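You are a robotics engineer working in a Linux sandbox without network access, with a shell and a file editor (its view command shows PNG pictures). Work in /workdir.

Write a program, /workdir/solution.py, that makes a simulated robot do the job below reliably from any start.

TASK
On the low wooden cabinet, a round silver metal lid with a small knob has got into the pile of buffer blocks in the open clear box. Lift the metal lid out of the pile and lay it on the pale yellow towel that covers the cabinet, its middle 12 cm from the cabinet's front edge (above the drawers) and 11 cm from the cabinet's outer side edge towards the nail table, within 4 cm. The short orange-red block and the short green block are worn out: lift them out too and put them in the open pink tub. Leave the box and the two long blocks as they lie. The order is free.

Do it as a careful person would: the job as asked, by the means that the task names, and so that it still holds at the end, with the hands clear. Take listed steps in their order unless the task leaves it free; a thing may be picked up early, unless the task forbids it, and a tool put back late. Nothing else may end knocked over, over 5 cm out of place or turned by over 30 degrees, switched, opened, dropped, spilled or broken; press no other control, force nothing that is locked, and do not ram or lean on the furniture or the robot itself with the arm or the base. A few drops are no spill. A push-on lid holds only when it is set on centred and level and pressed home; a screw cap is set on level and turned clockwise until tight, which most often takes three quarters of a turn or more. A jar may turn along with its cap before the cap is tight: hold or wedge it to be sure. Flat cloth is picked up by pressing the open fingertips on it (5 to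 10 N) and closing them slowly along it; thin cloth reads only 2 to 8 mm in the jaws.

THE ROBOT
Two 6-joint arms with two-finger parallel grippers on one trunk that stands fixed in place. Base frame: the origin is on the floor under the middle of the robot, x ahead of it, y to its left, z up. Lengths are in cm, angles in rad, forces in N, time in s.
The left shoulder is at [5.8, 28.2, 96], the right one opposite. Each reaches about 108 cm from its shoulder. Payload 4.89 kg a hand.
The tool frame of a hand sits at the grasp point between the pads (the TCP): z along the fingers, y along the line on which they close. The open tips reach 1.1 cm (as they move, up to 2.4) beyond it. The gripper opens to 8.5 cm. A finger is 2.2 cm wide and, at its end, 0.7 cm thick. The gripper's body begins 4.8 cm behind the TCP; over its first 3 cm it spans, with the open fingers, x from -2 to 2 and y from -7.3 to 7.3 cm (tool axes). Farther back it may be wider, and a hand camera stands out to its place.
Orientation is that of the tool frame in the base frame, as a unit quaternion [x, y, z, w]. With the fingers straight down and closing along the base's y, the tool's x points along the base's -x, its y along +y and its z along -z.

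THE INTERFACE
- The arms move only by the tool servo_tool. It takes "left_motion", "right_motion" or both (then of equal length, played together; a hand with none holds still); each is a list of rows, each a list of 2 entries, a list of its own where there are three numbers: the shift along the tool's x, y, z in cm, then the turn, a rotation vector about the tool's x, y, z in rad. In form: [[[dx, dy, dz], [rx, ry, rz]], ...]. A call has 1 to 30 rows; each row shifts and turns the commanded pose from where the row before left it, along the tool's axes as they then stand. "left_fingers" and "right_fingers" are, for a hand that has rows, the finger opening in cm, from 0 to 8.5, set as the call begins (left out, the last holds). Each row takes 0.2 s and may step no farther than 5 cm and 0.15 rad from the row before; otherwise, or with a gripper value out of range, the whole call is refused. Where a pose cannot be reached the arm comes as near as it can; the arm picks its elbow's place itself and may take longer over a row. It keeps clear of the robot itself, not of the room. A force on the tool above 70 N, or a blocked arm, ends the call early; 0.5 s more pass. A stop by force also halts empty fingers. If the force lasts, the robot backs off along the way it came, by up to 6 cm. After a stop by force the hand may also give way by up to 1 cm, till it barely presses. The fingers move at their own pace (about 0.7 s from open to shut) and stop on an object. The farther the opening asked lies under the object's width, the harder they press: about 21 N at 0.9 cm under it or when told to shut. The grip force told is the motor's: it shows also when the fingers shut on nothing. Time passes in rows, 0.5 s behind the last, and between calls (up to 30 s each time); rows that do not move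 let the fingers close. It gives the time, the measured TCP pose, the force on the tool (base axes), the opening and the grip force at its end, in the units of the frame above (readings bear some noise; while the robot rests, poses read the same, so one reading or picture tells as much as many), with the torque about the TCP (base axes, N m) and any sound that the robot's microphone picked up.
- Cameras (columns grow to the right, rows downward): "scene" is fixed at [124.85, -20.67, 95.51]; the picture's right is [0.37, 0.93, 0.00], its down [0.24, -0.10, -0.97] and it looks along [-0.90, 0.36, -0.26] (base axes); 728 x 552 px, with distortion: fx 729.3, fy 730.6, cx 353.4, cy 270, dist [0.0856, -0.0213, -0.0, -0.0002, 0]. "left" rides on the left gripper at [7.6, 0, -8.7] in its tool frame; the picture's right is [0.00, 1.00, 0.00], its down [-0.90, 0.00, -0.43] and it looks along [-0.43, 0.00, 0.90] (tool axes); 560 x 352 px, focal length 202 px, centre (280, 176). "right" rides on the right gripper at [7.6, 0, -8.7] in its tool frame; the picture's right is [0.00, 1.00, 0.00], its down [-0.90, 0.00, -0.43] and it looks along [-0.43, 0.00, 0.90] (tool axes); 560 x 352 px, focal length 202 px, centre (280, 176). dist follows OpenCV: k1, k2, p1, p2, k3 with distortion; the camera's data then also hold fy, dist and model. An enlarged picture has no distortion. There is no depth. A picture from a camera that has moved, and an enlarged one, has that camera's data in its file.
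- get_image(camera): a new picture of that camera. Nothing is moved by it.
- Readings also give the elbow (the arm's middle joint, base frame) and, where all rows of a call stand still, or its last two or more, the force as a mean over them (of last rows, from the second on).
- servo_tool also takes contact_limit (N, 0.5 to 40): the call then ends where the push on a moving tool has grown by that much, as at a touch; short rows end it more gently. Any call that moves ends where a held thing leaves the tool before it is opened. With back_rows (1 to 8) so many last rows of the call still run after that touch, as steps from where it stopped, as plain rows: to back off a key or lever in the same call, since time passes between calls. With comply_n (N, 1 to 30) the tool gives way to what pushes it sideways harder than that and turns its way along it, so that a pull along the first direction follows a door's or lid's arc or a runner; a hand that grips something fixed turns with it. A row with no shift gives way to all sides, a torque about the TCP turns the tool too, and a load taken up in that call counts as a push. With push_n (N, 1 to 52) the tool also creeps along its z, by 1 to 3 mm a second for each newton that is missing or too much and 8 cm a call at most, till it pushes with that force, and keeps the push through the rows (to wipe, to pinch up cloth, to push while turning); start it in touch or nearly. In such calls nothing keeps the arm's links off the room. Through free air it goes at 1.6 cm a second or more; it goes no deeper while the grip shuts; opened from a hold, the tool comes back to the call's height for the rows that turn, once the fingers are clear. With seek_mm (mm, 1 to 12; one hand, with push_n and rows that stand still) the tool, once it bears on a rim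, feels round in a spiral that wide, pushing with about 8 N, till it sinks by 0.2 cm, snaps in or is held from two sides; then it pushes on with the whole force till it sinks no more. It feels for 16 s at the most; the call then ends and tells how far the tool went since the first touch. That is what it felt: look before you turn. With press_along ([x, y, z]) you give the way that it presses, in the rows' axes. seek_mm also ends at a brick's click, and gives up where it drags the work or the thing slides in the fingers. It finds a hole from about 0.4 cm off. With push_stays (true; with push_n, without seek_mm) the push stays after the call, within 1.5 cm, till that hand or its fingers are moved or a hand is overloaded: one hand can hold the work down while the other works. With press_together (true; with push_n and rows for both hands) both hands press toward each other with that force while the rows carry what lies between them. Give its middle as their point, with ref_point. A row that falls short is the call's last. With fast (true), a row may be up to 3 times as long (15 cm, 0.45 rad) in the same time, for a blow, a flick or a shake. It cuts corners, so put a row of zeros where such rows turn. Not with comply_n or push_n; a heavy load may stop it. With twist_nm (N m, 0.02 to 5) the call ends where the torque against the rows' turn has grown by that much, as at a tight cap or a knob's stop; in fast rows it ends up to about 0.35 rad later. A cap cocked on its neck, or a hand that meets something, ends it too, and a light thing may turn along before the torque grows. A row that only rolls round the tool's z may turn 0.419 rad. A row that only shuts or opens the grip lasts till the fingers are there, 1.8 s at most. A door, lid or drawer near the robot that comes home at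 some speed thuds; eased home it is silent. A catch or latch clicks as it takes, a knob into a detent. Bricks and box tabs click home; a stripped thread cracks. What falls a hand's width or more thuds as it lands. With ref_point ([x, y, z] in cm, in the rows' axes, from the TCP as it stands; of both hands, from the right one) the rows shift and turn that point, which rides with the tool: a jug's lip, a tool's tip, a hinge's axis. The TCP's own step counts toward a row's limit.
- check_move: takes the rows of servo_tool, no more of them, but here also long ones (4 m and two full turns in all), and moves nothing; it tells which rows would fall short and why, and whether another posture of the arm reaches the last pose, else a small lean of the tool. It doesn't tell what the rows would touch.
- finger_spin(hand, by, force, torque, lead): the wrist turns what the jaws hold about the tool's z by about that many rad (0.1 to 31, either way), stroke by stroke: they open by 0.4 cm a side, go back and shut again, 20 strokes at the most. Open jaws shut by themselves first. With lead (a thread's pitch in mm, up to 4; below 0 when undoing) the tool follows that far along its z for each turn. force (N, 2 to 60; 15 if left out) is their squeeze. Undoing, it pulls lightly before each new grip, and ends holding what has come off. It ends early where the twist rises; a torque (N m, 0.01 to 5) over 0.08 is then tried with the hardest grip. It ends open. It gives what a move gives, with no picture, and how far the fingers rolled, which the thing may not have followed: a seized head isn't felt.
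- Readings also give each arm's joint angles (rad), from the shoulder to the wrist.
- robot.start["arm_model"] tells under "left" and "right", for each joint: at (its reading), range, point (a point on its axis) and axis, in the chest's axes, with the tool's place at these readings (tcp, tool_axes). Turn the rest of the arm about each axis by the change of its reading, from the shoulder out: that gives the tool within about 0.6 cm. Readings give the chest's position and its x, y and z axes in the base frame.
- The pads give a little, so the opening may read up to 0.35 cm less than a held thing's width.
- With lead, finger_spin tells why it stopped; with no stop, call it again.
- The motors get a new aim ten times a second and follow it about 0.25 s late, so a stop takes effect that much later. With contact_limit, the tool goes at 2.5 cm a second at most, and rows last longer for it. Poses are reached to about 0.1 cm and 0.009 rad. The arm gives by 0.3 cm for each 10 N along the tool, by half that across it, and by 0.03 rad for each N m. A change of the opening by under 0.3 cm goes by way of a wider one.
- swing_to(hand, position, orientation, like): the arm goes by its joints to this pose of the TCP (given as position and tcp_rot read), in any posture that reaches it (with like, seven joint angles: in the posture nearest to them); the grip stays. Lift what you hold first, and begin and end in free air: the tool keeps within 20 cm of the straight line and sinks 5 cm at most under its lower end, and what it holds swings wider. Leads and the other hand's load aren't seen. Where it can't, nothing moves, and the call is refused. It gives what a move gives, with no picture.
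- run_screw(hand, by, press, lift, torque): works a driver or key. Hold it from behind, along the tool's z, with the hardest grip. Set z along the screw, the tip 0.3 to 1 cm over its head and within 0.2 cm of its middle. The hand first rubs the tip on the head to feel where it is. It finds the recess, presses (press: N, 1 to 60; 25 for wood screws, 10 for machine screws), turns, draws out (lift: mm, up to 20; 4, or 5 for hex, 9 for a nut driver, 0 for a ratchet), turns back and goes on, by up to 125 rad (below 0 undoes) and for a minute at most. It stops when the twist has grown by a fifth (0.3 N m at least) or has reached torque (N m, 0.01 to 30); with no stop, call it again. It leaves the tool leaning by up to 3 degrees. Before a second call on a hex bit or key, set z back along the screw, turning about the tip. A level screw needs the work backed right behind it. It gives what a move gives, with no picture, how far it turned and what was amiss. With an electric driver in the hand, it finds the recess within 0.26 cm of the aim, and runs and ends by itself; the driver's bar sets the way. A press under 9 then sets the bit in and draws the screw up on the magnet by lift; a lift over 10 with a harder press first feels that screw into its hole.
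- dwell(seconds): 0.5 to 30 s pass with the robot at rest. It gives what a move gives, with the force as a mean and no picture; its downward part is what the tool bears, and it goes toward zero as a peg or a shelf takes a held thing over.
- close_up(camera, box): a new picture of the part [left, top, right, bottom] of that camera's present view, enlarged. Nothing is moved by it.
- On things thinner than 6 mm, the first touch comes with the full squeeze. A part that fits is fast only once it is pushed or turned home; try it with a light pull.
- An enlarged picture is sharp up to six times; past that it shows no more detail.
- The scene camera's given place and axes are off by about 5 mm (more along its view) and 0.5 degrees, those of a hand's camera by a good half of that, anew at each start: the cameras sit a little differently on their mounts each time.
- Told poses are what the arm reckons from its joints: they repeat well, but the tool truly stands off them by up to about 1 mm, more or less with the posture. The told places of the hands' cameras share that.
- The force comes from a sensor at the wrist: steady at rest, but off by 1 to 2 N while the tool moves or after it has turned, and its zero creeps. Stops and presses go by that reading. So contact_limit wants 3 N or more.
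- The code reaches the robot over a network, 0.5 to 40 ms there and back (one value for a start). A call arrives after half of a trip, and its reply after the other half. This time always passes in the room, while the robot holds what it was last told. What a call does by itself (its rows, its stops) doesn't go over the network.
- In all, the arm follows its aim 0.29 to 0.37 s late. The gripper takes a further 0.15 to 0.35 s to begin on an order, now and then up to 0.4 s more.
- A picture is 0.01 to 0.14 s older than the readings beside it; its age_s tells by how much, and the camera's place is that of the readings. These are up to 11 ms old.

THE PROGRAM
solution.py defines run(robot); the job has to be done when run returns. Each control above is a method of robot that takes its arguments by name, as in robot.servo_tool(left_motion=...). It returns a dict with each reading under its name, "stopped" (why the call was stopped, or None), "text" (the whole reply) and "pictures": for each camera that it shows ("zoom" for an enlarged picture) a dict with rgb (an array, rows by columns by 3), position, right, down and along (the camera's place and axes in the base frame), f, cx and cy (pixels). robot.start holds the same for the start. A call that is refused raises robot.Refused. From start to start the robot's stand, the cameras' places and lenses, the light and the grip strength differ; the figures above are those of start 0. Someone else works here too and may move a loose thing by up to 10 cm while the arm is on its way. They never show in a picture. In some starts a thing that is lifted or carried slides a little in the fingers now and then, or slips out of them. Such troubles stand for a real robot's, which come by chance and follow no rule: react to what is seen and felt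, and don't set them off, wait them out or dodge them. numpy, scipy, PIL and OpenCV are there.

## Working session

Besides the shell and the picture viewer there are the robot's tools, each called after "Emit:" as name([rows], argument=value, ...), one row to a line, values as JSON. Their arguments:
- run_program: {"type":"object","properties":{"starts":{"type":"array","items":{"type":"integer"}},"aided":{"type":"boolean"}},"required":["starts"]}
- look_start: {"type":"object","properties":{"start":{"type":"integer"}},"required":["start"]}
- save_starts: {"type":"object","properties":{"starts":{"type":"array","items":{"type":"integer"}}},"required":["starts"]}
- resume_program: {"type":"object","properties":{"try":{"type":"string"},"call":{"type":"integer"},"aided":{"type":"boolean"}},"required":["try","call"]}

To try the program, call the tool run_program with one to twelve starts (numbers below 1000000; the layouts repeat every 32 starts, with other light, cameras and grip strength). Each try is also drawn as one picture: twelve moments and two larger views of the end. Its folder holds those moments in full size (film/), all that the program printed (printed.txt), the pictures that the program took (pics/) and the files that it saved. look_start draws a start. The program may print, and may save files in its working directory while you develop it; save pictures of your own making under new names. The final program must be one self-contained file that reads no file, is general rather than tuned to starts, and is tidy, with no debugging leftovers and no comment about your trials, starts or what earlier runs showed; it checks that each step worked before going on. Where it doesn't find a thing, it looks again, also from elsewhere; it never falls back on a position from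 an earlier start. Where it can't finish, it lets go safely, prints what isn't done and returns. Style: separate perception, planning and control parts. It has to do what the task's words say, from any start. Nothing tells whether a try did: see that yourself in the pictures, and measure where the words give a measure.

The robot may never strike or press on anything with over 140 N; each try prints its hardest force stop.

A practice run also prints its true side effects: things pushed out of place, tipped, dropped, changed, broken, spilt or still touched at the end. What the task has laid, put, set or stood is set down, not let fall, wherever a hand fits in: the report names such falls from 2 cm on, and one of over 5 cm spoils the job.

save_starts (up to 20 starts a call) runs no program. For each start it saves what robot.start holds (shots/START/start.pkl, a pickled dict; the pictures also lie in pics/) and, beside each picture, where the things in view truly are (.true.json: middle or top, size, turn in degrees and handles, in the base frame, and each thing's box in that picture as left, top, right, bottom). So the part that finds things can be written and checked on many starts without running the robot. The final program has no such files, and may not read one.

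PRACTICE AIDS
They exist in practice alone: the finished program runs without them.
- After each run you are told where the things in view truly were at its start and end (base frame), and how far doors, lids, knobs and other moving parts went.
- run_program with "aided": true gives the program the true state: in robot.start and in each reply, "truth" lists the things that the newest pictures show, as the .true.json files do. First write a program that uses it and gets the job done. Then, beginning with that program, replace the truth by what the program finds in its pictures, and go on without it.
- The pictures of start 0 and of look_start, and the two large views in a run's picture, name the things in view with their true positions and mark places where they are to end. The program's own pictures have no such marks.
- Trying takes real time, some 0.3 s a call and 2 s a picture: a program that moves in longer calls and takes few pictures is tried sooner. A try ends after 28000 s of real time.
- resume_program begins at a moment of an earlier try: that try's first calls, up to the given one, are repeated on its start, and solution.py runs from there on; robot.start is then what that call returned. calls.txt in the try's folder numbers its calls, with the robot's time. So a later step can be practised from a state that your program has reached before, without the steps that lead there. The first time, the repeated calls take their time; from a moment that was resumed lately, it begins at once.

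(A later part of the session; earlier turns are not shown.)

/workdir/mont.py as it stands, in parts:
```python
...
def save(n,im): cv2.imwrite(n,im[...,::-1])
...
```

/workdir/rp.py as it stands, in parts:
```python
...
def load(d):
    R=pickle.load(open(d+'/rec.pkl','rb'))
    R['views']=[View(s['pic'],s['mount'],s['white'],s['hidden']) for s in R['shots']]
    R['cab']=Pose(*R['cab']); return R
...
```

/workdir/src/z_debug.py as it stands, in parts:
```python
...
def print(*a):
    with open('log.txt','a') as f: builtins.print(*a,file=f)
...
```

Emit:
run_program(starts=[300,301,302,303,304,305,306,307,308,309,310,311])

```text
start 300: the program ran to its end; ended at 168 s after 93 calls; force stops 0; side effects: none; picture: runs/020_start300/film.png
truly, at the start (base frame, cm): plug middle [75.2, 18.5, 66.0], turned 1.0 degrees; cream cabinet towel middle [74.2, 1.6, 59.8], its own corners [[57.7, -20.2, 59.8], [87.7, -20.5, 60.1], [89.3, 21.7, 59.8], [59.4, 22.3, 59.8]], 100% lying open; green buffer block middle [65.2, 18.3, 63.3], turned 0.0 degrees; pink tub middle [66.2, 1.9, 62.1], turned 0.0 degrees; orange buffer block middle [65.2, 14.2, 62.7], turned 0.0 degrees; first chair outer armrest middle [68.5, 48.8, 68.0], turned to -0.0 degrees (shut 0.0, open 100.0); clear tool box middle [70.0, 16.0, 63.3], turned 0.0 degrees; grey buffer block middle [72.0, 17.7, 61.7], turned 1.0 degrees; yellow buffer block middle [72.0, 14.6, 61.7], turned 0.0 degrees
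truly, at the end (base frame, cm): plug middle [69.9, -12.0, 61.4], turned 64.0 degrees; cream cabinet towel middle [74.1, 1.6, 59.8], its own corners [[57.6, -20.1, 59.9], [87.6, -20.5, 60.1], [89.3, 21.7, 59.8], [59.4, 22.3, 59.8]], 100% lying open; green buffer block middle [66.3, -0.3, 63.2], turned 0.0 degrees; pink tub middle [66.2, 1.8, 62.1], turned 0.0 degrees; orange buffer block middle [66.1, 4.0, 62.7], turned 1.0 degrees; yellow buffer block middle [72.0, 14.6, 61.7], turned 0.0 degrees; clear tool box middle [70.0, 16.0, 63.3], turned 0.0 degrees; grey buffer block middle [72.0, 17.6, 61.7], turned 1.0 degrees; first cabinet top drawer middle [71.1, 1.3, 49.8], slid to 0.0 (shut 0.0, open 26.0); first chair outer armrest middle [68.5, 48.8, 68.0], turned to -0.0 degrees (shut 0.0, open 100.0)
truly, parts that move: first chair outer armrest turns from 0 (shut) to 100 (open) degrees: -0 at the start, -0 to -0 on the way, -0 at the end; first cabinet top drawer slides from 0 (shut) to 260 (open) mm: 0 at the start, 0 to 0 on the way, 0 at the end; first cabinet second drawer slides from 0 (shut) to 260 (open) mm: 0 at the start, 0 to 0 on the way, 0 at the end; first cabinet third drawer slides from 0 (shut) to 260 (open) mm: 0 at the start, 0 to 0 on the way, 0 at the end
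done: the lid lies at its place on the towel and both short blocks are in the tub

start 301: the program ran to its end; ended at 169 s after 93 calls; force stops 0; side effects: none; picture: runs/020_start301/film.png
truly, at the start (base frame, cm): plug middle [75.2, 13.5, 66.0], turned 1.0 degrees; cream cabinet towel middle [74.2, -3.4, 59.8], its own corners [[57.7, -25.2, 59.8], [87.7, -25.5, 60.1], [89.3, 16.7, 59.8], [59.4, 17.3, 59.8]], 100% lying open; green buffer block middle [65.2, 13.3, 63.3], turned 0.0 degrees; pink tub middle [66.2, -3.1, 62.1], turned 0.0 degrees; orange buffer block middle [65.2, 9.2, 62.7], turned 0.0 degrees; first chair outer armrest middle [68.5, 43.8, 68.0], turned to -0.0 degrees (shut 0.0, open 100.0); grey buffer block middle [72.0, 12.7, 61.7], turned 1.0 degrees; clear tool box middle [70.0, 11.0, 63.3], turned 0.0 degrees; yellow buffer block middle [72.0, 9.6, 61.7], turned 0.0 degrees
truly, at the end (base frame, cm): plug middle [69.6, -17.1, 61.4], turned 62.0 degrees; cream cabinet towel middle [74.2, -3.4, 59.8], its own corners [[57.7, -25.2, 59.8], [87.7, -25.5, 60.1], [89.3, 16.7, 59.8], [59.4, 17.3, 59.8]], 100% lying open; green buffer block middle [66.3, -5.1, 63.2], turned 1.0 degrees; pink tub middle [66.3, -3.1, 62.1], turned 1.0 degrees; orange buffer block middle [66.1, -1.1, 62.7], turned 1.0 degrees; yellow buffer block middle [72.0, 9.6, 61.7], turned 0.0 degrees; clear tool box middle [70.0, 11.0, 63.3], turned 0.0 degrees; grey buffer block middle [72.0, 12.6, 61.7], turned 2.0 degrees; first cabinet top drawer middle [71.1, -3.7, 49.8], slid to 0.0 (shut 0.0, open 26.0); first chair outer armrest middle [68.5, 43.8, 68.0], turned to -0.0 degrees (shut 0.0, open 100.0)
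truly, parts that move: first chair outer armrest turns from 0 (shut) to 100 (open) degrees: -0 at the start, -0 to -0 on the way, -0 at the end; first cabinet top drawer slides from 0 (shut) to 260 (open) mm: 0 at the start, 0 to 0 on the way, 0 at the end; first cabinet second drawer slides from 0 (shut) to 260 (open) mm: 0 at the start, 0 to 0 on the way, 0 at the end; first cabinet third drawer slides from 0 (shut) to 260 (open) mm: 0 at the start, 0 to 0 on the way, 0 at the end
done: the lid lies at its place on the towel and both short blocks are in the tub

start 302: the program ran to its end; ended at 172 s after 93 calls; force stops 0; side effects: none; picture: runs/020_start302/film.png
truly, at the start (base frame, cm): plug middle [70.2, 8.5, 66.0], turned 1.0 degrees; cream cabinet towel middle [69.2, -8.4, 59.8], its own corners [[52.7, -30.2, 59.8], [82.7, -30.5, 60.1], [84.3, 11.7, 59.8], [54.4, 12.3, 59.8]], 100% lying open; green buffer block middle [60.2, 8.3, 63.3], turned 0.0 degrees; pink tub middle [61.2, -8.1, 62.1], turned 0.0 degrees; orange buffer block middle [60.2, 4.2, 62.7], turned 0.0 degrees; first chair outer armrest middle [63.5, 38.8, 68.0], turned to -0.0 degrees (shut 0.0, open 100.0); grey buffer block middle [67.0, 7.7, 61.7], turned 1.0 degrees; clear tool box middle [65.0, 6.0, 63.3], turned 0.0 degrees; yellow buffer block middle [67.0, 4.6, 61.7], turned 0.0 degrees
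truly, at the end (base frame, cm): plug middle [64.9, -21.8, 61.4], turned 69.0 degrees; cream cabinet towel middle [69.2, -8.4, 59.8], its own corners [[52.7, -30.2, 59.8], [82.7, -30.5, 60.1], [84.3, 11.7, 59.8], [54.4, 12.3, 59.8]], 100% lying open; green buffer block middle [61.2, -10.3, 63.2], turned 0.0 degrees; pink tub middle [61.3, -8.2, 62.1], turned 0.0 degrees; orange buffer block middle [61.2, -6.0, 62.7], turned 0.0 degrees; yellow buffer block middle [67.1, 4.6, 61.7], turned 0.0 degrees; clear tool box middle [65.0, 6.0, 63.3], turned 0.0 degrees; grey buffer block middle [67.0, 7.6, 61.7], turned 1.0 degrees; first cabinet top drawer middle [66.1, -8.7, 49.8], slid to 0.0 (shut 0.0, open 26.0); first chair outer armrest middle [63.5, 38.8, 68.0], turned to -0.0 degrees (shut 0.0, open 100.0)
truly, parts that move: first chair outer armrest turns from 0 (shut) to 100 (open) degrees: -0 at the start, -0 to -0 on the way, -0 at the end; first cabinet top drawer slides from 0 (shut) to 260 (open) mm: 0 at the start, 0 to 0 on the way, 0 at the end; first cabinet second drawer slides from 0 (shut) to 260 (open) mm: 0 at the start, 0 to 0 on the way, 0 at the end; first cabinet third drawer slides from 0 (shut) to 260 (open) mm: 0 at the start, 0 to 0 on the way, 0 at the end
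done: the lid lies at its place on the towel and both short blocks are in the tub

start 303: the program ran to its end; ended at 172 s after 93 calls; force stops 0; side effects: none; picture: runs/020_start303/film.png
truly, at the start (base frame, cm): plug middle [65.2, 8.5, 66.0], turned 1.0 degrees; cream cabinet towel middle [64.2, -8.4, 59.8], its own corners [[47.7, -30.2, 59.8], [77.7, -30.5, 60.1], [79.3, 11.7, 59.8], [49.4, 12.3, 59.8]], 100% lying open; green buffer block middle [55.2, 8.3, 63.3], turned 0.0 degrees; pink tub middle [56.2, -8.1, 62.1], turned 0.0 degrees; orange buffer block middle [55.2, 4.2, 62.7], turned 0.0 degrees; first chair outer armrest middle [58.5, 38.8, 68.0], turned to -0.0 degrees (shut 0.0, open 100.0); grey buffer block middle [62.0, 7.7, 61.7], turned 1.0 degrees; clear tool box middle [60.0, 6.0, 63.3], turned 0.0 degrees; yellow buffer block middle [62.0, 4.6, 61.7], turned 0.0 degrees; first cabinet top drawer middle [61.1, -8.7, 49.8], slid to 0.0 (shut 0.0, open 26.0)
truly, at the end (base frame, cm): plug middle [60.2, -21.8, 61.4], turned 74.0 degrees; cream cabinet towel middle [63.4, -8.9, 59.8], its own corners [[46.0, -30.1, 59.8], [76.1, -30.5, 60.1], [79.4, 10.7, 59.8], [49.5, 12.1, 59.8]], 100% lying open; green buffer block middle [55.8, -10.9, 63.2], turned -1.0 degrees; pink tub middle [56.0, -8.6, 62.1], turned -2.0 degrees; orange buffer block middle [56.1, -6.5, 62.7], turned -3.0 degrees; yellow buffer block middle [62.0, 4.2, 61.7], turned -1.0 degrees; clear tool box middle [60.0, 5.6, 63.3], turned 0.0 degrees; grey buffer block middle [61.8, 7.2, 61.7], turned 1.0 degrees; first cabinet top drawer middle [61.1, -8.7, 49.8], slid to 0.0 (shut 0.0, open 26.0); first chair outer armrest middle [58.5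, 38.8, 68.0], turned to -0.0 degrees (shut 0.0, open 100.0)
truly, parts that move: first chair outer armrest turns from 0 (shut) to 100 (open) degrees: -0 at the start, -0 to -0 on the way, -0 at the end; first cabinet top drawer slides from 0 (shut) to 260 (open) mm: 0 at the start, 0 to 0 on the way, 0 at the end; first cabinet second drawer slides from 0 (shut) to 260 (open) mm: 0 at the start, 0 to 0 on the way, 0 at the end; first cabinet third drawer slides from 0 (shut) to 260 (open) mm: 0 at the start, 0 to 0 on the way, 0 at the end
done: the lid lies at its place on the towel and both short blocks are in the tub

start 304: the program ran to its end; ended at 179 s after 100 calls; force stops 0; side effects: none; picture: runs/020_start304/film.png
truly, at the start (base frame, cm): plug middle [70.2, 13.5, 66.0], turned 1.0 degrees; cream cabinet towel middle [69.2, -3.4, 59.8], its own corners [[52.7, -25.2, 59.8], [82.7, -25.5, 60.1], [84.3, 16.7, 59.8], [54.4, 17.3, 59.8]], 100% lying open; green buffer block middle [60.2, 13.3, 63.3], turned 0.0 degrees; pink tub middle [61.2, -3.1, 62.1], turned 0.0 degrees; orange buffer block middle [60.2, 9.2, 62.7], turned 0.0 degrees; first chair outer armrest middle [63.5, 43.8, 68.0], turned to -0.0 degrees (shut 0.0, open 100.0); clear tool box middle [65.0, 11.0, 63.3], turned 0.0 degrees; grey buffer block middle [67.0, 12.7, 61.7], turned 1.0 degrees; yellow buffer block middle [67.0, 9.6, 61.7], turned 0.0 degrees; first cabinet top drawer middle [66.1, -3.7, 49.8], slid to 0.0 (shut 0.0, open 26.0)
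truly, at the end (base frame, cm): plug middle [65.0, -17.0, 61.4], turned 72.0 degrees; cream cabinet towel middle [69.2, -3.4, 59.8], its own corners [[52.7, -25.2, 59.8], [82.7, -25.5, 60.1], [84.3, 16.7, 59.8], [54.4, 17.3, 59.8]], 100% lying open; green buffer block middle [61.2, -5.3, 63.2], turned 1.0 degrees; pink tub middle [61.2, -3.1, 62.1], turned 1.0 degrees; orange buffer block middle [61.1, -1.0, 62.7], turned 1.0 degrees; yellow buffer block middle [67.1, 9.6, 61.7], turned 0.0 degrees; clear tool box middle [65.0, 11.0, 63.3], turned 0.0 degrees; grey buffer block middle [67.0, 12.6, 61.7], turned 2.0 degrees; first cabinet top drawer middle [66.1, -3.7, 49.8], slid to 0.0 (shut 0.0, open 26.0); first chair outer armrest middle [63.5, 43.8, 68.0], turned to -0.0 degrees (shut 0.0, open 100.0)
truly, parts that move: first chair outer armrest turns from 0 (shut) to 100 (open) degrees: -0 at the start, -0 to -0 on the way, -0 at the end; first cabinet top drawer slides from 0 (shut) to 260 (open) mm: 0 at the start, 0 to 0 on the way, 0 at the end; first cabinet second drawer slides from 0 (shut) to 260 (open) mm: 0 at the start, 0 to 0 on the way, 0 at the end; first cabinet third drawer slides from 0 (shut) to 260 (open) mm: 0 at the start, 0 to 0 on the way, 0 at the end
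the orange-red block: it has slid in the fingers
done: the lid lies at its place on the towel and both short blocks are in the tub

start 305: the program ran to its end; ended at 169 s after 93 calls; force stops 0; side effects: none; picture: runs/020_start305/film.png
truly, at the start (base frame, cm): plug middle [65.2, 13.5, 66.0], turned 1.0 degrees; cream cabinet towel middle [64.2, -3.4, 59.8], its own corners [[47.7, -25.2, 59.8], [77.7, -25.5, 60.1], [79.3, 16.7, 59.8], [49.4, 17.3, 59.8]], 100% lying open; green buffer block middle [55.2, 13.3, 63.3], turned 0.0 degrees; pink tub middle [56.2, -3.1, 62.1], turned 0.0 degrees; orange buffer block middle [55.2, 9.2, 62.7], turned 0.0 degrees; first chair outer armrest middle [58.5, 43.8, 68.0], turned to -0.0 degrees (shut 0.0, open 100.0); grey buffer block middle [62.0, 12.7, 61.7], turned 1.0 degrees; clear tool box middle [60.0, 11.0, 63.3], turned 0.0 degrees; yellow buffer block middle [62.0, 9.6, 61.7], turned 0.0 degrees; first cabinet top drawer middle [61.1, -3.7, 49.8], slid to 0.0 (shut 0.0, open 26.0)
truly, at the end (base frame, cm): plug middle [59.9, -17.0, 61.4], turned 69.0 degrees; cream cabinet towel middle [63.9, -3.4, 59.8], its own corners [[47.0, -25.0, 59.8], [77.0, -25.5, 60.1], [79.3, 16.6, 59.8], [49.4, 17.3, 59.8]], 100% lying open; green buffer block middle [56.1, -5.3, 63.2], turned 0.0 degrees; pink tub middle [56.2, -3.2, 62.1], turned 0.0 degrees; orange buffer block middle [56.2, -1.1, 62.7], turned 0.0 degrees; yellow buffer block middle [62.0, 9.6, 61.7], turned 0.0 degrees; clear tool box middle [60.0, 11.0, 63.3], turned 0.0 degrees; grey buffer block middle [62.0, 12.6, 61.7], turned 1.0 degrees; first chair outer armrest middle [58.5, 43.8, 68.0], turned to -0.0 degrees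 (shut 0.0, open 100.0)
truly, parts that move: first chair outer armrest turns from 0 (shut) to 100 (open) degrees: -0 at the start, -0 to -0 on the way, -0 at the end; first cabinet top drawer slides from 0 (shut) to 260 (open) mm: 0 at the start, 0 to 0 on the way, 0 at the end; first cabinet second drawer slides from 0 (shut) to 260 (open) mm: 0 at the start, 0 to 0 on the way, 0 at the end; first cabinet third drawer slides from 0 (shut) to 260 (open) mm: 0 at the start, 0 to 0 on the way, 0 at the end
done: the lid lies at its place on the towel and both short blocks are in the tub

start 306: the program ran to its end; ended at 200 s after 109 calls; force stops 0; side effects: none; picture: runs/020_start306/film.png
truly, at the start (base frame, cm): plug middle [70.2, 18.5, 66.0], turned 1.0 degrees; cream cabinet towel middle [69.2, 1.6, 59.8], its own corners [[52.7, -20.2, 59.8], [82.7, -20.5, 60.1], [84.3, 21.7, 59.8], [54.4, 22.3, 59.8]], 100% lying open; green buffer block middle [60.2, 18.3, 63.3], turned 0.0 degrees; pink tub middle [61.2, 1.9, 62.1], turned 0.0 degrees; orange buffer block middle [60.2, 14.2, 62.7], turned 0.0 degrees; first chair outer armrest middle [63.5, 48.8, 68.0], turned to -0.0 degrees (shut 0.0, open 100.0); grey buffer block middle [67.0, 17.7, 61.7], turned 1.0 degrees; clear tool box middle [65.0, 16.0, 63.3], turned 0.0 degrees; yellow buffer block middle [67.0, 14.6, 61.7], turned 0.0 degrees
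truly, at the end (base frame, cm): plug middle [64.7, -11.8, 61.3], turned 59.0 degrees; cream cabinet towel middle [69.2, 1.6, 59.8], its own corners [[52.7, -20.2, 59.8], [82.7, -20.5, 60.1], [84.3, 21.7, 59.8], [54.4, 22.3, 59.8]], 100% lying open; green buffer block middle [61.2, -0.3, 63.2], turned 0.0 degrees; pink tub middle [61.2, 1.8, 62.1], turned 0.0 degrees; orange buffer block middle [61.2, 4.0, 62.7], turned 0.0 degrees; yellow buffer block middle [67.1, 14.5, 61.7], turned 0.0 degrees; clear tool box middle [65.0, 15.9, 63.3], turned 0.0 degrees; grey buffer block middle [67.0, 17.6, 61.7], turned 2.0 degrees; first cabinet top drawer middle [66.1, 1.3, 49.8], slid to 0.0 (shut 0.0, open 26.0); first chair outer armrest middle [63.5, 48.8, 68.0], turned to -0.0 degrees (shut 0.0, open 100.0)
truly, parts that move: first chair outer armrest turns from 0 (shut) to 100 (open) degrees: -0 at the start, -0 to -0 on the way, -0 at the end; first cabinet top drawer slides from 0 (shut) to 260 (open) mm: 0 at the start, 0 to 0 on the way, 0 at the end; first cabinet second drawer slides from 0 (shut) to 260 (open) mm: 0 at the start, 0 to 0 on the way, 0 at the end; first cabinet third drawer slides from 0 (shut) to 260 (open) mm: 0 at the start, 0 to 0 on the way, 0 at the end
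the metal lid: it slipped out of the fingers
done: the lid lies at its place on the towel and both short blocks are in the tub

start 307: the program ran to its end; ended at 170 s after 93 calls; force stops 0; side effects: none; picture: runs/020_start307/film.png
truly, at the start (base frame, cm): plug middle [65.2, 18.5, 66.0], turned 1.0 degrees; cream cabinet towel middle [64.2, 1.6, 59.8], its own corners [[47.7, -20.2, 59.8], [77.7, -20.5, 60.1], [79.3, 21.7, 59.8], [49.4, 22.3, 59.8]], 100% lying open; green buffer block middle [55.2, 18.3, 63.3], turned 0.0 degrees; pink tub middle [56.2, 1.9, 62.1], turned 0.0 degrees; orange buffer block middle [55.2, 14.2, 62.7], turned 0.0 degrees; first chair outer armrest middle [58.5, 48.8, 68.0], turned to -0.0 degrees (shut 0.0, open 100.0); grey buffer block middle [62.0, 17.7, 61.7], turned 1.0 degrees; clear tool box middle [60.0, 16.0, 63.3], turned 0.0 degrees; yellow buffer block middle [62.0, 14.6, 61.7], turned 0.0 degrees
truly, at the end (base frame, cm): plug middle [59.9, -12.0, 61.4], turned 68.0 degrees; cream cabinet towel middle [64.2, 1.6, 59.8], its own corners [[47.7, -20.2, 59.8], [77.7, -20.5, 60.1], [79.3, 21.7, 59.8], [49.4, 22.3, 59.8]], 100% lying open; green buffer block middle [56.3, -0.3, 63.2], turned 0.0 degrees; pink tub middle [56.3, 1.8, 62.1], turned 0.0 degrees; orange buffer block middle [56.3, 4.0, 62.7], turned 0.0 degrees; yellow buffer block middle [62.0, 14.6, 61.7], turned 0.0 degrees; clear tool box middle [60.0, 16.0, 63.3], turned 0.0 degrees; grey buffer block middle [62.0, 17.7, 61.7], turned 2.0 degrees; first cabinet top drawer middle [61.1, 1.3, 49.8], slid to 0.0 (shut 0.0, open 26.0); first chair outer armrest middle [58.5, 48.8, 68.0], turned to -0.0 degrees (shut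 0.0, open 100.0)
truly, parts that move: first chair outer armrest turns from 0 (shut) to 100 (open) degrees: -0 at the start, -0 to -0 on the way, -0 at the end; first cabinet top drawer slides from 0 (shut) to 260 (open) mm: 0 at the start, 0 to 0 on the way, 0 at the end; first cabinet second drawer slides from 0 (shut) to 260 (open) mm: 0 at the start, 0 to 0 on the way, 0 at the end; first cabinet third drawer slides from 0 (shut) to 260 (open) mm: 0 at the start, 0 to 0 on the way, 0 at the end
done: the lid lies at its place on the towel and both short blocks are in the tub

start 308: the program ran to its end; ended at 170 s after 93 calls; force stops 0; side effects: none; picture: runs/020_start308/film.png
truly, at the start (base frame, cm): plug middle [75.2, 18.5, 66.0], turned 1.0 degrees; cream cabinet towel middle [74.2, 1.6, 59.8], its own corners [[57.7, -20.2, 59.8], [87.7, -20.5, 60.1], [89.3, 21.7, 59.8], [59.4, 22.3, 59.8]], 100% lying open; green buffer block middle [65.2, 18.3, 63.3], turned 0.0 degrees; pink tub middle [66.2, 1.9, 62.1], turned 0.0 degrees; orange buffer block middle [65.2, 14.2, 62.7], turned 0.0 degrees; first chair outer armrest middle [68.5, 48.8, 68.0], turned to -0.0 degrees (shut 0.0, open 100.0); grey buffer block middle [72.0, 17.7, 61.7], turned 1.0 degrees; clear tool box middle [70.0, 16.0, 63.3], turned 0.0 degrees; yellow buffer block middle [72.0, 14.6, 61.7], turned 0.0 degrees; first cabinet top drawer middle [71.1, 1.3, 49.8], slid to 0.0 (shut 0.0, open 26.0)
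truly, at the end (base frame, cm): plug middle [69.8, -12.1, 61.4], turned 68.0 degrees; cream cabinet towel middle [74.2, 1.6, 59.8], its own corners [[57.7, -20.2, 59.8], [87.7, -20.5, 60.1], [89.3, 21.7, 59.8], [59.4, 22.3, 59.8]], 100% lying open; green buffer block middle [66.3, -0.3, 63.2], turned 0.0 degrees; pink tub middle [66.3, 1.9, 62.1], turned 0.0 degrees; orange buffer block middle [66.2, 3.9, 62.7], turned 0.0 degrees; yellow buffer block middle [72.0, 14.6, 61.7], turned 0.0 degrees; clear tool box middle [70.0, 16.0, 63.3], turned 0.0 degrees; grey buffer block middle [72.0, 17.6, 61.7], turned 1.0 degrees; first cabinet top drawer middle [71.1, 1.3, 49.8], slid to 0.0 (shut 0.0, open 26.0); first chair outer armrest middle [68.5, 48.8, 68.0], turned to -0.0 degrees (shut 0.0, open 100.0)
truly, parts that move: first chair outer armrest turns from 0 (shut) to 100 (open) degrees: -0 at the start, -0 to -0 on the way, -0 at the end; first cabinet top drawer slides from 0 (shut) to 260 (open) mm: 0 at the start, 0 to 0 on the way, 0 at the end; first cabinet second drawer slides from 0 (shut) to 260 (open) mm: 0 at the start, 0 to 0 on the way, 0 at the end; first cabinet third drawer slides from 0 (shut) to 260 (open) mm: 0 at the start, 0 to 0 on the way, 0 at the end
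done: the lid lies at its place on the towel and both short blocks are in the tub

start 309: the program ran to its end; ended at 174 s after 93 calls; force stops 0; side effects: none; picture: runs/020_start309/film.png
truly, at the start (base frame, cm): plug middle [75.2, 13.5, 66.0], turned 1.0 degrees; cream cabinet towel middle [74.2, -3.4, 59.8], its own corners [[57.7, -25.2, 59.8], [87.7, -25.5, 60.1], [89.3, 16.7, 59.8], [59.4, 17.3, 59.8]], 100% lying open; green buffer block middle [65.2, 13.3, 63.3], turned 0.0 degrees; pink tub middle [66.2, -3.1, 62.1], turned 0.0 degrees; orange buffer block middle [65.2, 9.2, 62.7], turned 0.0 degrees; first chair outer armrest middle [68.5, 43.8, 68.0], turned to -0.0 degrees (shut 0.0, open 100.0); grey buffer block middle [72.0, 12.7, 61.7], turned 1.0 degrees; clear tool box middle [70.0, 11.0, 63.3], turned 0.0 degrees; yellow buffer block middle [72.0, 9.6, 61.7], turned 0.0 degrees; first cabinet top drawer middle [71.1, -3.7, 49.8], slid to 0.0 (shut 0.0, open 26.0)
truly, at the end (base frame, cm): plug middle [69.7, -17.1, 61.4], turned 68.0 degrees; cream cabinet towel middle [74.2, -3.4, 59.8], its own corners [[57.7, -25.2, 59.8], [87.7, -25.5, 60.1], [89.3, 16.7, 59.8], [59.4, 17.3, 59.8]], 100% lying open; green buffer block middle [66.3, -5.3, 63.2], turned 0.0 degrees; pink tub middle [66.2, -3.1, 62.1], turned 0.0 degrees; orange buffer block middle [66.2, -1.0, 62.7], turned 1.0 degrees; yellow buffer block middle [72.0, 9.6, 61.7], turned 0.0 degrees; clear tool box middle [70.0, 11.0, 63.3], turned 0.0 degrees; grey buffer block middle [72.0, 12.6, 61.7], turned 1.0 degrees; first cabinet top drawer middle [71.1, -3.7, 49.8], slid to 0.0 (shut 0.0, open 26.0); first chair outer armrest middle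 [68.5, 43.8, 68.0], turned to -0.0 degrees (shut 0.0, open 100.0)
truly, parts that move: first chair outer armrest turns from 0 (shut) to 100 (open) degrees: -0 at the start, -0 to -0 on the way, -0 at the end; first cabinet top drawer slides from 0 (shut) to 260 (open) mm: 0 at the start, 0 to 0 on the way, 0 at the end; first cabinet second drawer slides from 0 (shut) to 260 (open) mm: 0 at the start, 0 to 0 on the way, 0 at the end; first cabinet third drawer slides from 0 (shut) to 260 (open) mm: 0 at the start, 0 to 0 on the way, 0 at the end
done: the lid lies at its place on the towel and both short blocks are in the tub

start 310: the program ran to its end; ended at 172 s after 93 calls; force stops 0; side effects: none; picture: runs/020_start310/film.png
truly, at the start (base frame, cm): plug middle [70.2, 8.5, 66.0], turned 1.0 degrees; cream cabinet towel middle [69.2, -8.4, 59.8], its own corners [[52.7, -30.2, 59.8], [82.7, -30.5, 60.1], [84.3, 11.7, 59.8], [54.4, 12.3, 59.8]], 100% lying open; green buffer block middle [60.2, 8.3, 63.3], turned 0.0 degrees; pink tub middle [61.2, -8.1, 62.1], turned 0.0 degrees; orange buffer block middle [60.2, 4.2, 62.7], turned 0.0 degrees; first chair outer armrest middle [63.5, 38.8, 68.0], turned to -0.0 degrees (shut 0.0, open 100.0); grey buffer block middle [67.0, 7.7, 61.7], turned 1.0 degrees; clear tool box middle [65.0, 6.0, 63.3], turned 0.0 degrees; yellow buffer block middle [67.0, 4.6, 61.7], turned 0.0 degrees
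truly, at the end (base frame, cm): plug middle [64.9, -22.0, 61.4], turned 67.0 degrees; cream cabinet towel middle [69.2, -8.4, 59.8], its own corners [[52.7, -30.2, 59.8], [82.7, -30.5, 60.1], [84.3, 11.7, 59.8], [54.4, 12.3, 59.8]], 100% lying open; green buffer block middle [61.3, -10.3, 63.2], turned 1.0 degrees; pink tub middle [61.2, -8.1, 62.1], turned 0.0 degrees; orange buffer block middle [61.3, -5.9, 62.7], turned 0.0 degrees; yellow buffer block middle [67.1, 4.5, 61.7], turned 0.0 degrees; clear tool box middle [65.0, 5.9, 63.3], turned 0.0 degrees; grey buffer block middle [67.0, 7.6, 61.7], turned 2.0 degrees; first cabinet top drawer middle [66.1, -8.7, 49.8], slid to 0.0 (shut 0.0, open 26.0); first chair outer armrest middle [63.5, 38.8, 68.0], turned to -0.0 degrees (shut 0.0, open 100.0)
truly, parts that move: first chair outer armrest turns from 0 (shut) to 100 (open) degrees: -0 at the start, -0 to -0 on the way, -0 at the end; first cabinet top drawer slides from 0 (shut) to 260 (open) mm: 0 at the start, 0 to 0 on the way, 0 at the end; first cabinet second drawer slides from 0 (shut) to 260 (open) mm: 0 at the start, 0 to 0 on the way, 0 at the end; first cabinet third drawer slides from 0 (shut) to 260 (open) mm: 0 at the start, 0 to 0 on the way, 0 at the end
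done: the lid lies at its place on the towel and both short blocks are in the tub

start 311: the program ran to its end; ended at 168 s after 93 calls; force stops 0; side effects: none; picture: runs/020_start311/film.png
truly, at the start (base frame, cm): plug middle [65.2, 8.5, 66.0], turned 1.0 degrees; cream cabinet towel middle [64.2, -8.4, 59.8], its own corners [[47.7, -30.2, 59.8], [77.7, -30.5, 60.1], [79.3, 11.7, 59.8], [49.4, 12.3, 59.8]], 100% lying open; green buffer block middle [55.2, 8.3, 63.3], turned 0.0 degrees; pink tub middle [56.2, -8.1, 62.1], turned 0.0 degrees; orange buffer block middle [55.2, 4.2, 62.7], turned 0.0 degrees; first chair outer armrest middle [58.5, 38.8, 68.0], turned to -0.0 degrees (shut 0.0, open 100.0); grey buffer block middle [62.0, 7.7, 61.7], turned 1.0 degrees; clear tool box middle [60.0, 6.0, 63.3], turned 0.0 degrees; yellow buffer block middle [62.0, 4.6, 61.7], turned 0.0 degrees
truly, at the end (base frame, cm): plug middle [59.8, -22.0, 61.4], turned 72.0 degrees; cream cabinet towel middle [64.2, -8.4, 59.8], its own corners [[47.7, -30.2, 59.8], [77.7, -30.5, 60.1], [79.3, 11.7, 59.8], [49.4, 12.3, 59.8]], 100% lying open; green buffer block middle [56.3, -10.0, 63.2], turned 1.0 degrees; pink tub middle [56.2, -8.1, 62.1], turned 0.0 degrees; orange buffer block middle [56.3, -6.0, 62.7], turned 1.0 degrees; yellow buffer block middle [62.0, 4.6, 61.7], turned 0.0 degrees; clear tool box middle [60.0, 6.0, 63.3], turned 0.0 degrees; grey buffer block middle [62.0, 7.6, 61.7], turned 1.0 degrees; first cabinet top drawer middle [61.1, -8.7, 49.8], slid to 0.0 (shut 0.0, open 26.0); first chair outer armrest middle [58.5, 38.8, 68.0], turned to -0.0 degrees (shut 0.0, open 100.0)
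truly, parts that move: first chair outer armrest turns from 0 (shut) to 100 (open) degrees: -0 at the start, -0 to -0 on the way, -0 at the end; first cabinet top drawer slides from 0 (shut) to 260 (open) mm: 0 at the start, 0 to 0 on the way, 0 at the end; first cabinet second drawer slides from 0 (shut) to 260 (open) mm: 0 at the start, 0 to 0 on the way, 0 at the end; first cabinet third drawer slides from 0 (shut) to 260 (open) mm: 0 at the start, 0 to 0 on the way, 0 at the end
done: the lid lies at its place on the towel and both short blocks are in the tub
```

View /workdir/runs/020_start303/film.png

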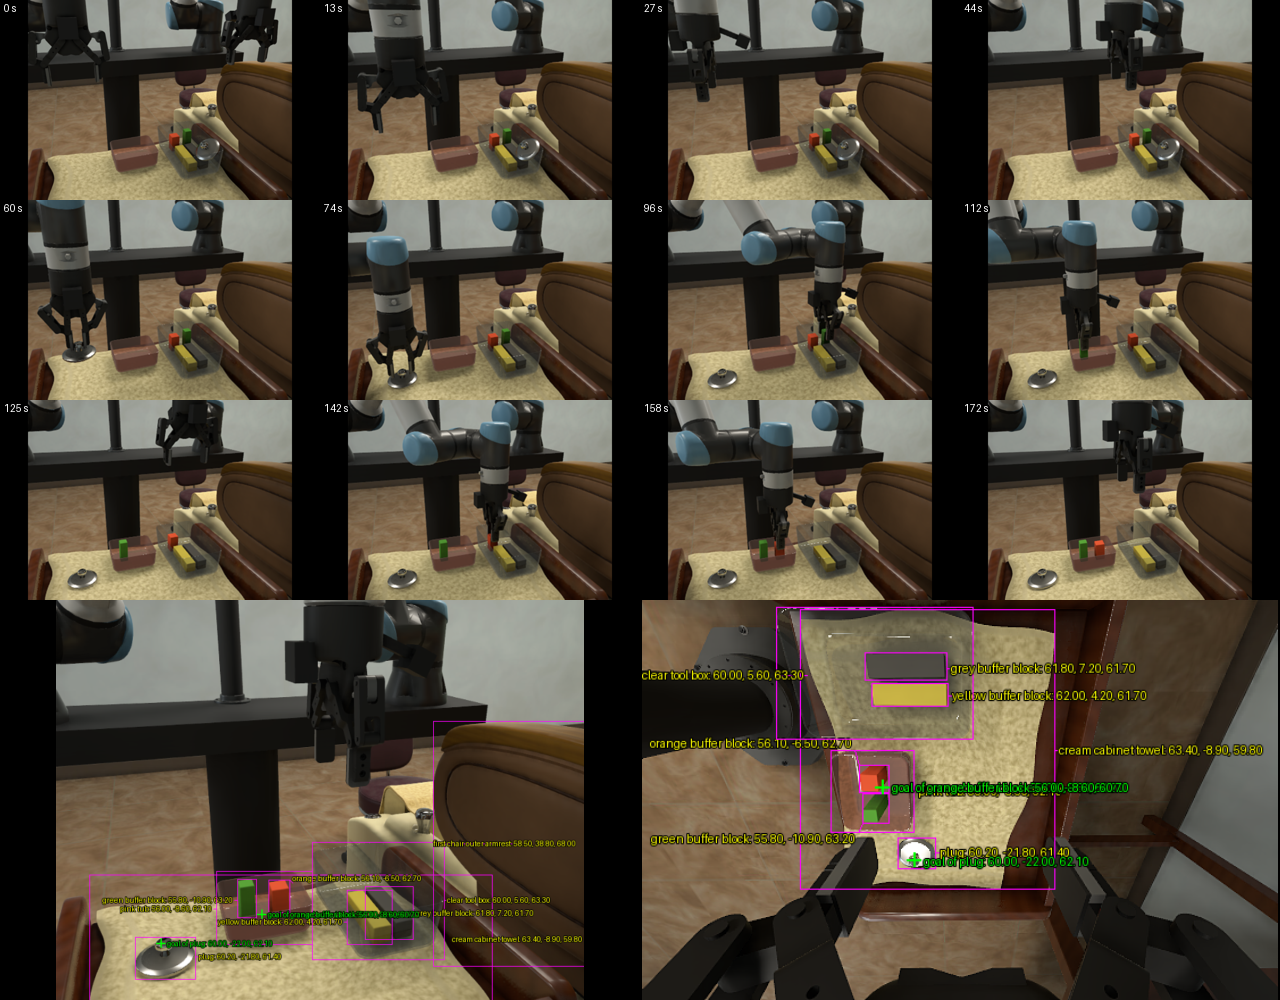

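View /workdir/runs/020_start306/film.png

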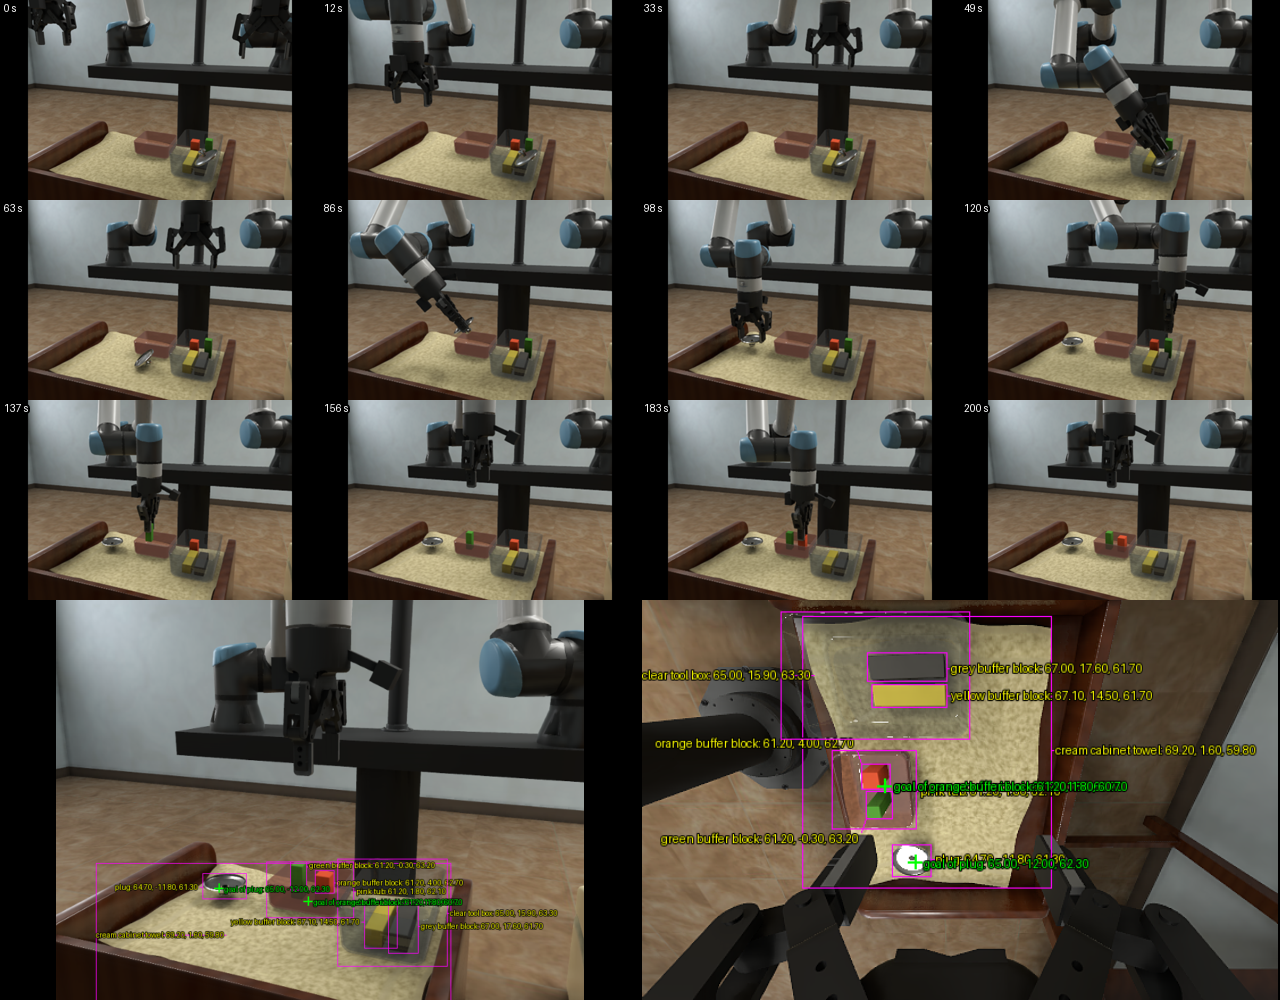

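```bash
cd /workdir && ls runs/020_start303 runs/020_start303/pics runs/020_start303/film; sed -n 24,50p runs/020_start303/calls.txt | cut -c1-260; echo; sed -n 26,40p runs/020_start306/calls.txt | cut -c1-260
```

```text
runs/020_start303:
calls.txt
film
film.png
pics
printed.txt
solution.py

runs/020_start303/film:
00_0s.png
01_13s.png
02_27s.png
03_44s.png
04_60s.png
05_74s.png
06_96s.png
07_112s.png
08_125s.png
09_142s.png
10_158s.png
11_172s.png

runs/020_start303/pics:
000_left.json
000_left.png
000_right.json
000_right.png
000_scene.json
000_scene.png
005_right.json
005_right.png
007_right.json
007_right.png
010_zoom.json
010_zoom.png
012_zoom.json
012_zoom.png
014_zoom.json
014_zoom.png
017_zoom.json
017_zoom.png
019_zoom.json
019_zoom.png
022_zoom.json
022_zoom.png
024_zoom.json
024_zoom.png
027_zoom.json
027_zoom.png
029_zoom.json
029_zoom.png
033_zoom.json
033_zoom.png
042_right.json
042_right.png
046_zoom.json
046_zoom.png
053_zoom.json
053_zoom.png
056_zoom.json
056_zoom.png
058_zoom.json
058_zoom.png
062_zoom.json
062_zoom.png
071_right.json
071_right.png
074_zoom.json
074_zoom.png
082_zoom.json
082_zoom.png
085_zoom.json
085_zoom.png
087_zoom.json
087_zoom.png
091_zoom.json
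091_zoom.png
099_right.json
099_right.png
103_zoom.json
103_zoom.png
110_zoom.json
110_zoom.png
113_zoom.json
113_zoom.png
115_zoom.json
115_zoom.png
24 37.8 s close_up
25 44.4 s check_move
26 47.2 s servo_tool
27 47.2 s close_up
28 48.8 s servo_tool
29 51.7 s servo_tool
30 53.6 s servo_tool
31 55.8 s servo_tool
32 56.0 s check_move
33 60.3 s servo_tool
34 60.3 s get_image
35 62.4 s servo_tool
36 66.1 s servo_tool
37 66.1 s close_up
38 68.4 s servo_tool
39 70.9 s servo_tool
40 73.5 s servo_tool
41 76.2 s servo_tool
42 78.2 s servo_tool
43 78.2 s close_up
44 80.7 s servo_tool
45 80.8 s close_up
46 84.5 s servo_tool
47 84.5 s close_up
48 89.2 s check_move
49 91.8 s servo_tool
50 91.8 s close_up

26 44.8 s servo_tool
27 44.9 s close_up
28 46.3 s servo_tool
29 49.4 s servo_tool
30 51.0 s servo_tool
31 53.1 s servo_tool
32 53.3 s check_move
33 55.8 s servo_tool
34 57.7 s servo_tool
35 60.7 s servo_tool
36 60.8 s close_up
37 63.2 s servo_tool
38 63.3 s close_up
39 66.9 s servo_tool
40 67.0 s close_up
```

```bash
cd /workdir && cp solution.py solution_020.py && rm -rf src_bak_020 && cp -r src src_bak_020 && cat src/z_drop.py && python3 - <<'E'
import pickle,numpy as np
s=pickle.load(open('shots/0/start.pkl','rb'))
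print([ (np.round(j['range'],2).tolist(), round(j['at'],2)) for j in (s['arm_model']['right']['joints'] if isinstance(s['arm_model']['right'],dict) and 'joints' in s['arm_model']['right'] else [])])
print(s.keys())
E
```

```text
def inject(spy):
    rng=np.random.default_rng(int(abs(sum(spy.start['pictures']['scene']['position']))*100))
    todo={n:int(rng.integers(1,3)) if n=='lid' else 1 for n in TO_MOVE}; state={}
    pick=Job.pick_up
    def pick_up(j,name):
        state.clear(); state['job']=j
        if todo[name]: state['skip']=int(rng.random()<0.6)
        return pick(j,name)
    Job.pick_up=pick_up
    servo=Arm.servo
    def new(arm,rows,opening=None,**k):
        j=state.get('job')
        if j and j.load and 'skip' in state and len(rows)>4:
            state['skip']-=1
            if state['skip']<0:
                del state['skip']; todo[j.load.name]-=1
                n=int(rng.integers(2,len(rows)-2)); print('INJECT drop',j.load.name,n,'of',len(rows))
                kick=[[[0,0,0],(rng.normal(size=3)*0.05).clip(-.08,.08).tolist()]]*(3 if n>3 else 0)
                servo(arm,rows[:n]+kick); servo(arm,[STILL]*3,min(arm.opening+1.5,8.5)); servo(arm,[[[0,0,-1.5],[0,0,0]]]*3); servo(arm,[STILL]*3,0)
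                return False
        return servo(arm,rows,opening,**k)
    Arm.servo=new
[]
dict_keys(['stopped', 'text', 'time_s', 'left_position', 'left_tcp_rot', 'left_contact_force', 'left_moment', 'left_grip_width', 'left_finger_force', 'left_joint angles', 'left_elbow', 'right_position', 'right_tcp_rot', 'right_contact_force', 'right_moment', 'right_grip_width', 'right_finger_force', 'right_joint angles', 'right_elbow', 'chest position', 'chest axes', 'pictures', 'arm_model'])
```

```bash
cd /workdir && python3 - <<'E'
import json,glob
seen={}
for f in glob.glob('shots/0/pics/*.true.json')+glob.glob('shots/8/pics/*.true.json')+glob.glob('shots/16/pics/*.true.json')+glob.glob('shots/24/pics/*.true.json'):
    T=json.load(open(f)); T=T if isinstance(T,list) else T.get('things',T)
    for t in T: seen[t['name']]={k:v for k,v in t.items() if k in('centre','top','size','turn')}
for k,v in seen.items(): print(k,v)
E
python3 - <<'E'
from PIL import Image
import glob
fs=sorted(glob.glob('/workdir/runs/020_start306/pics/*_right.png'))
print(fs)
ims=[Image.open(f) for f in fs[1:3]+fs[-2:-1]]+[Image.open('/workdir/runs/020_start306/film/04_63s.png').resize((464,352))]
m=Image.new('RGB',(1120,704))
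for i,im in enumerate(ims): m.paste(im,(560*(i%2),352*(i//2)))
m.save('/workdir/m_room.png')
E
```

```text
plug {'centre': [75.2, 13.5, 66.0], 'size': [6.8, 6.8, 2.7]}
cream cabinet towel {'centre': [74.2, -3.4, 59.8]}
green buffer block {'centre': [65.2, 13.3, 63.3], 'size': [2.0, 2.0, 5.6]}
pink tub {'centre': [66.2, -3.1, 62.1], 'size': [10.0, 11.5, 4.2]}
orange buffer block {'centre': [65.2, 9.2, 62.7], 'size': [2.4, 2.4, 4.6]}
first chair outer armrest {'centre': [68.5, 43.8, 68.0]}
grey buffer block {'centre': [72.0, 12.7, 61.7], 'size': [9.0, 2.5, 2.5]}
clear tool box {'centre': [70.0, 11.0, 63.3], 'size': [18.5, 11.8, 6.6]}
yellow buffer block {'centre': [72.0, 9.6, 61.7], 'size': [9.0, 2.5, 2.5]}
first cabinet top drawer {'centre': [71.1, -3.7, 49.8]}
['/workdir/runs/020_start306/pics/000_right.png', '/workdir/runs/020_start306/pics/005_right.png', '/workdir/runs/020_start306/pics/007_right.png', '/workdir/runs/020_start306/pics/062_right.png', '/workdir/runs/020_start306/pics/091_right.png', '/workdir/runs/020_start306/pics/119_right.png']
```

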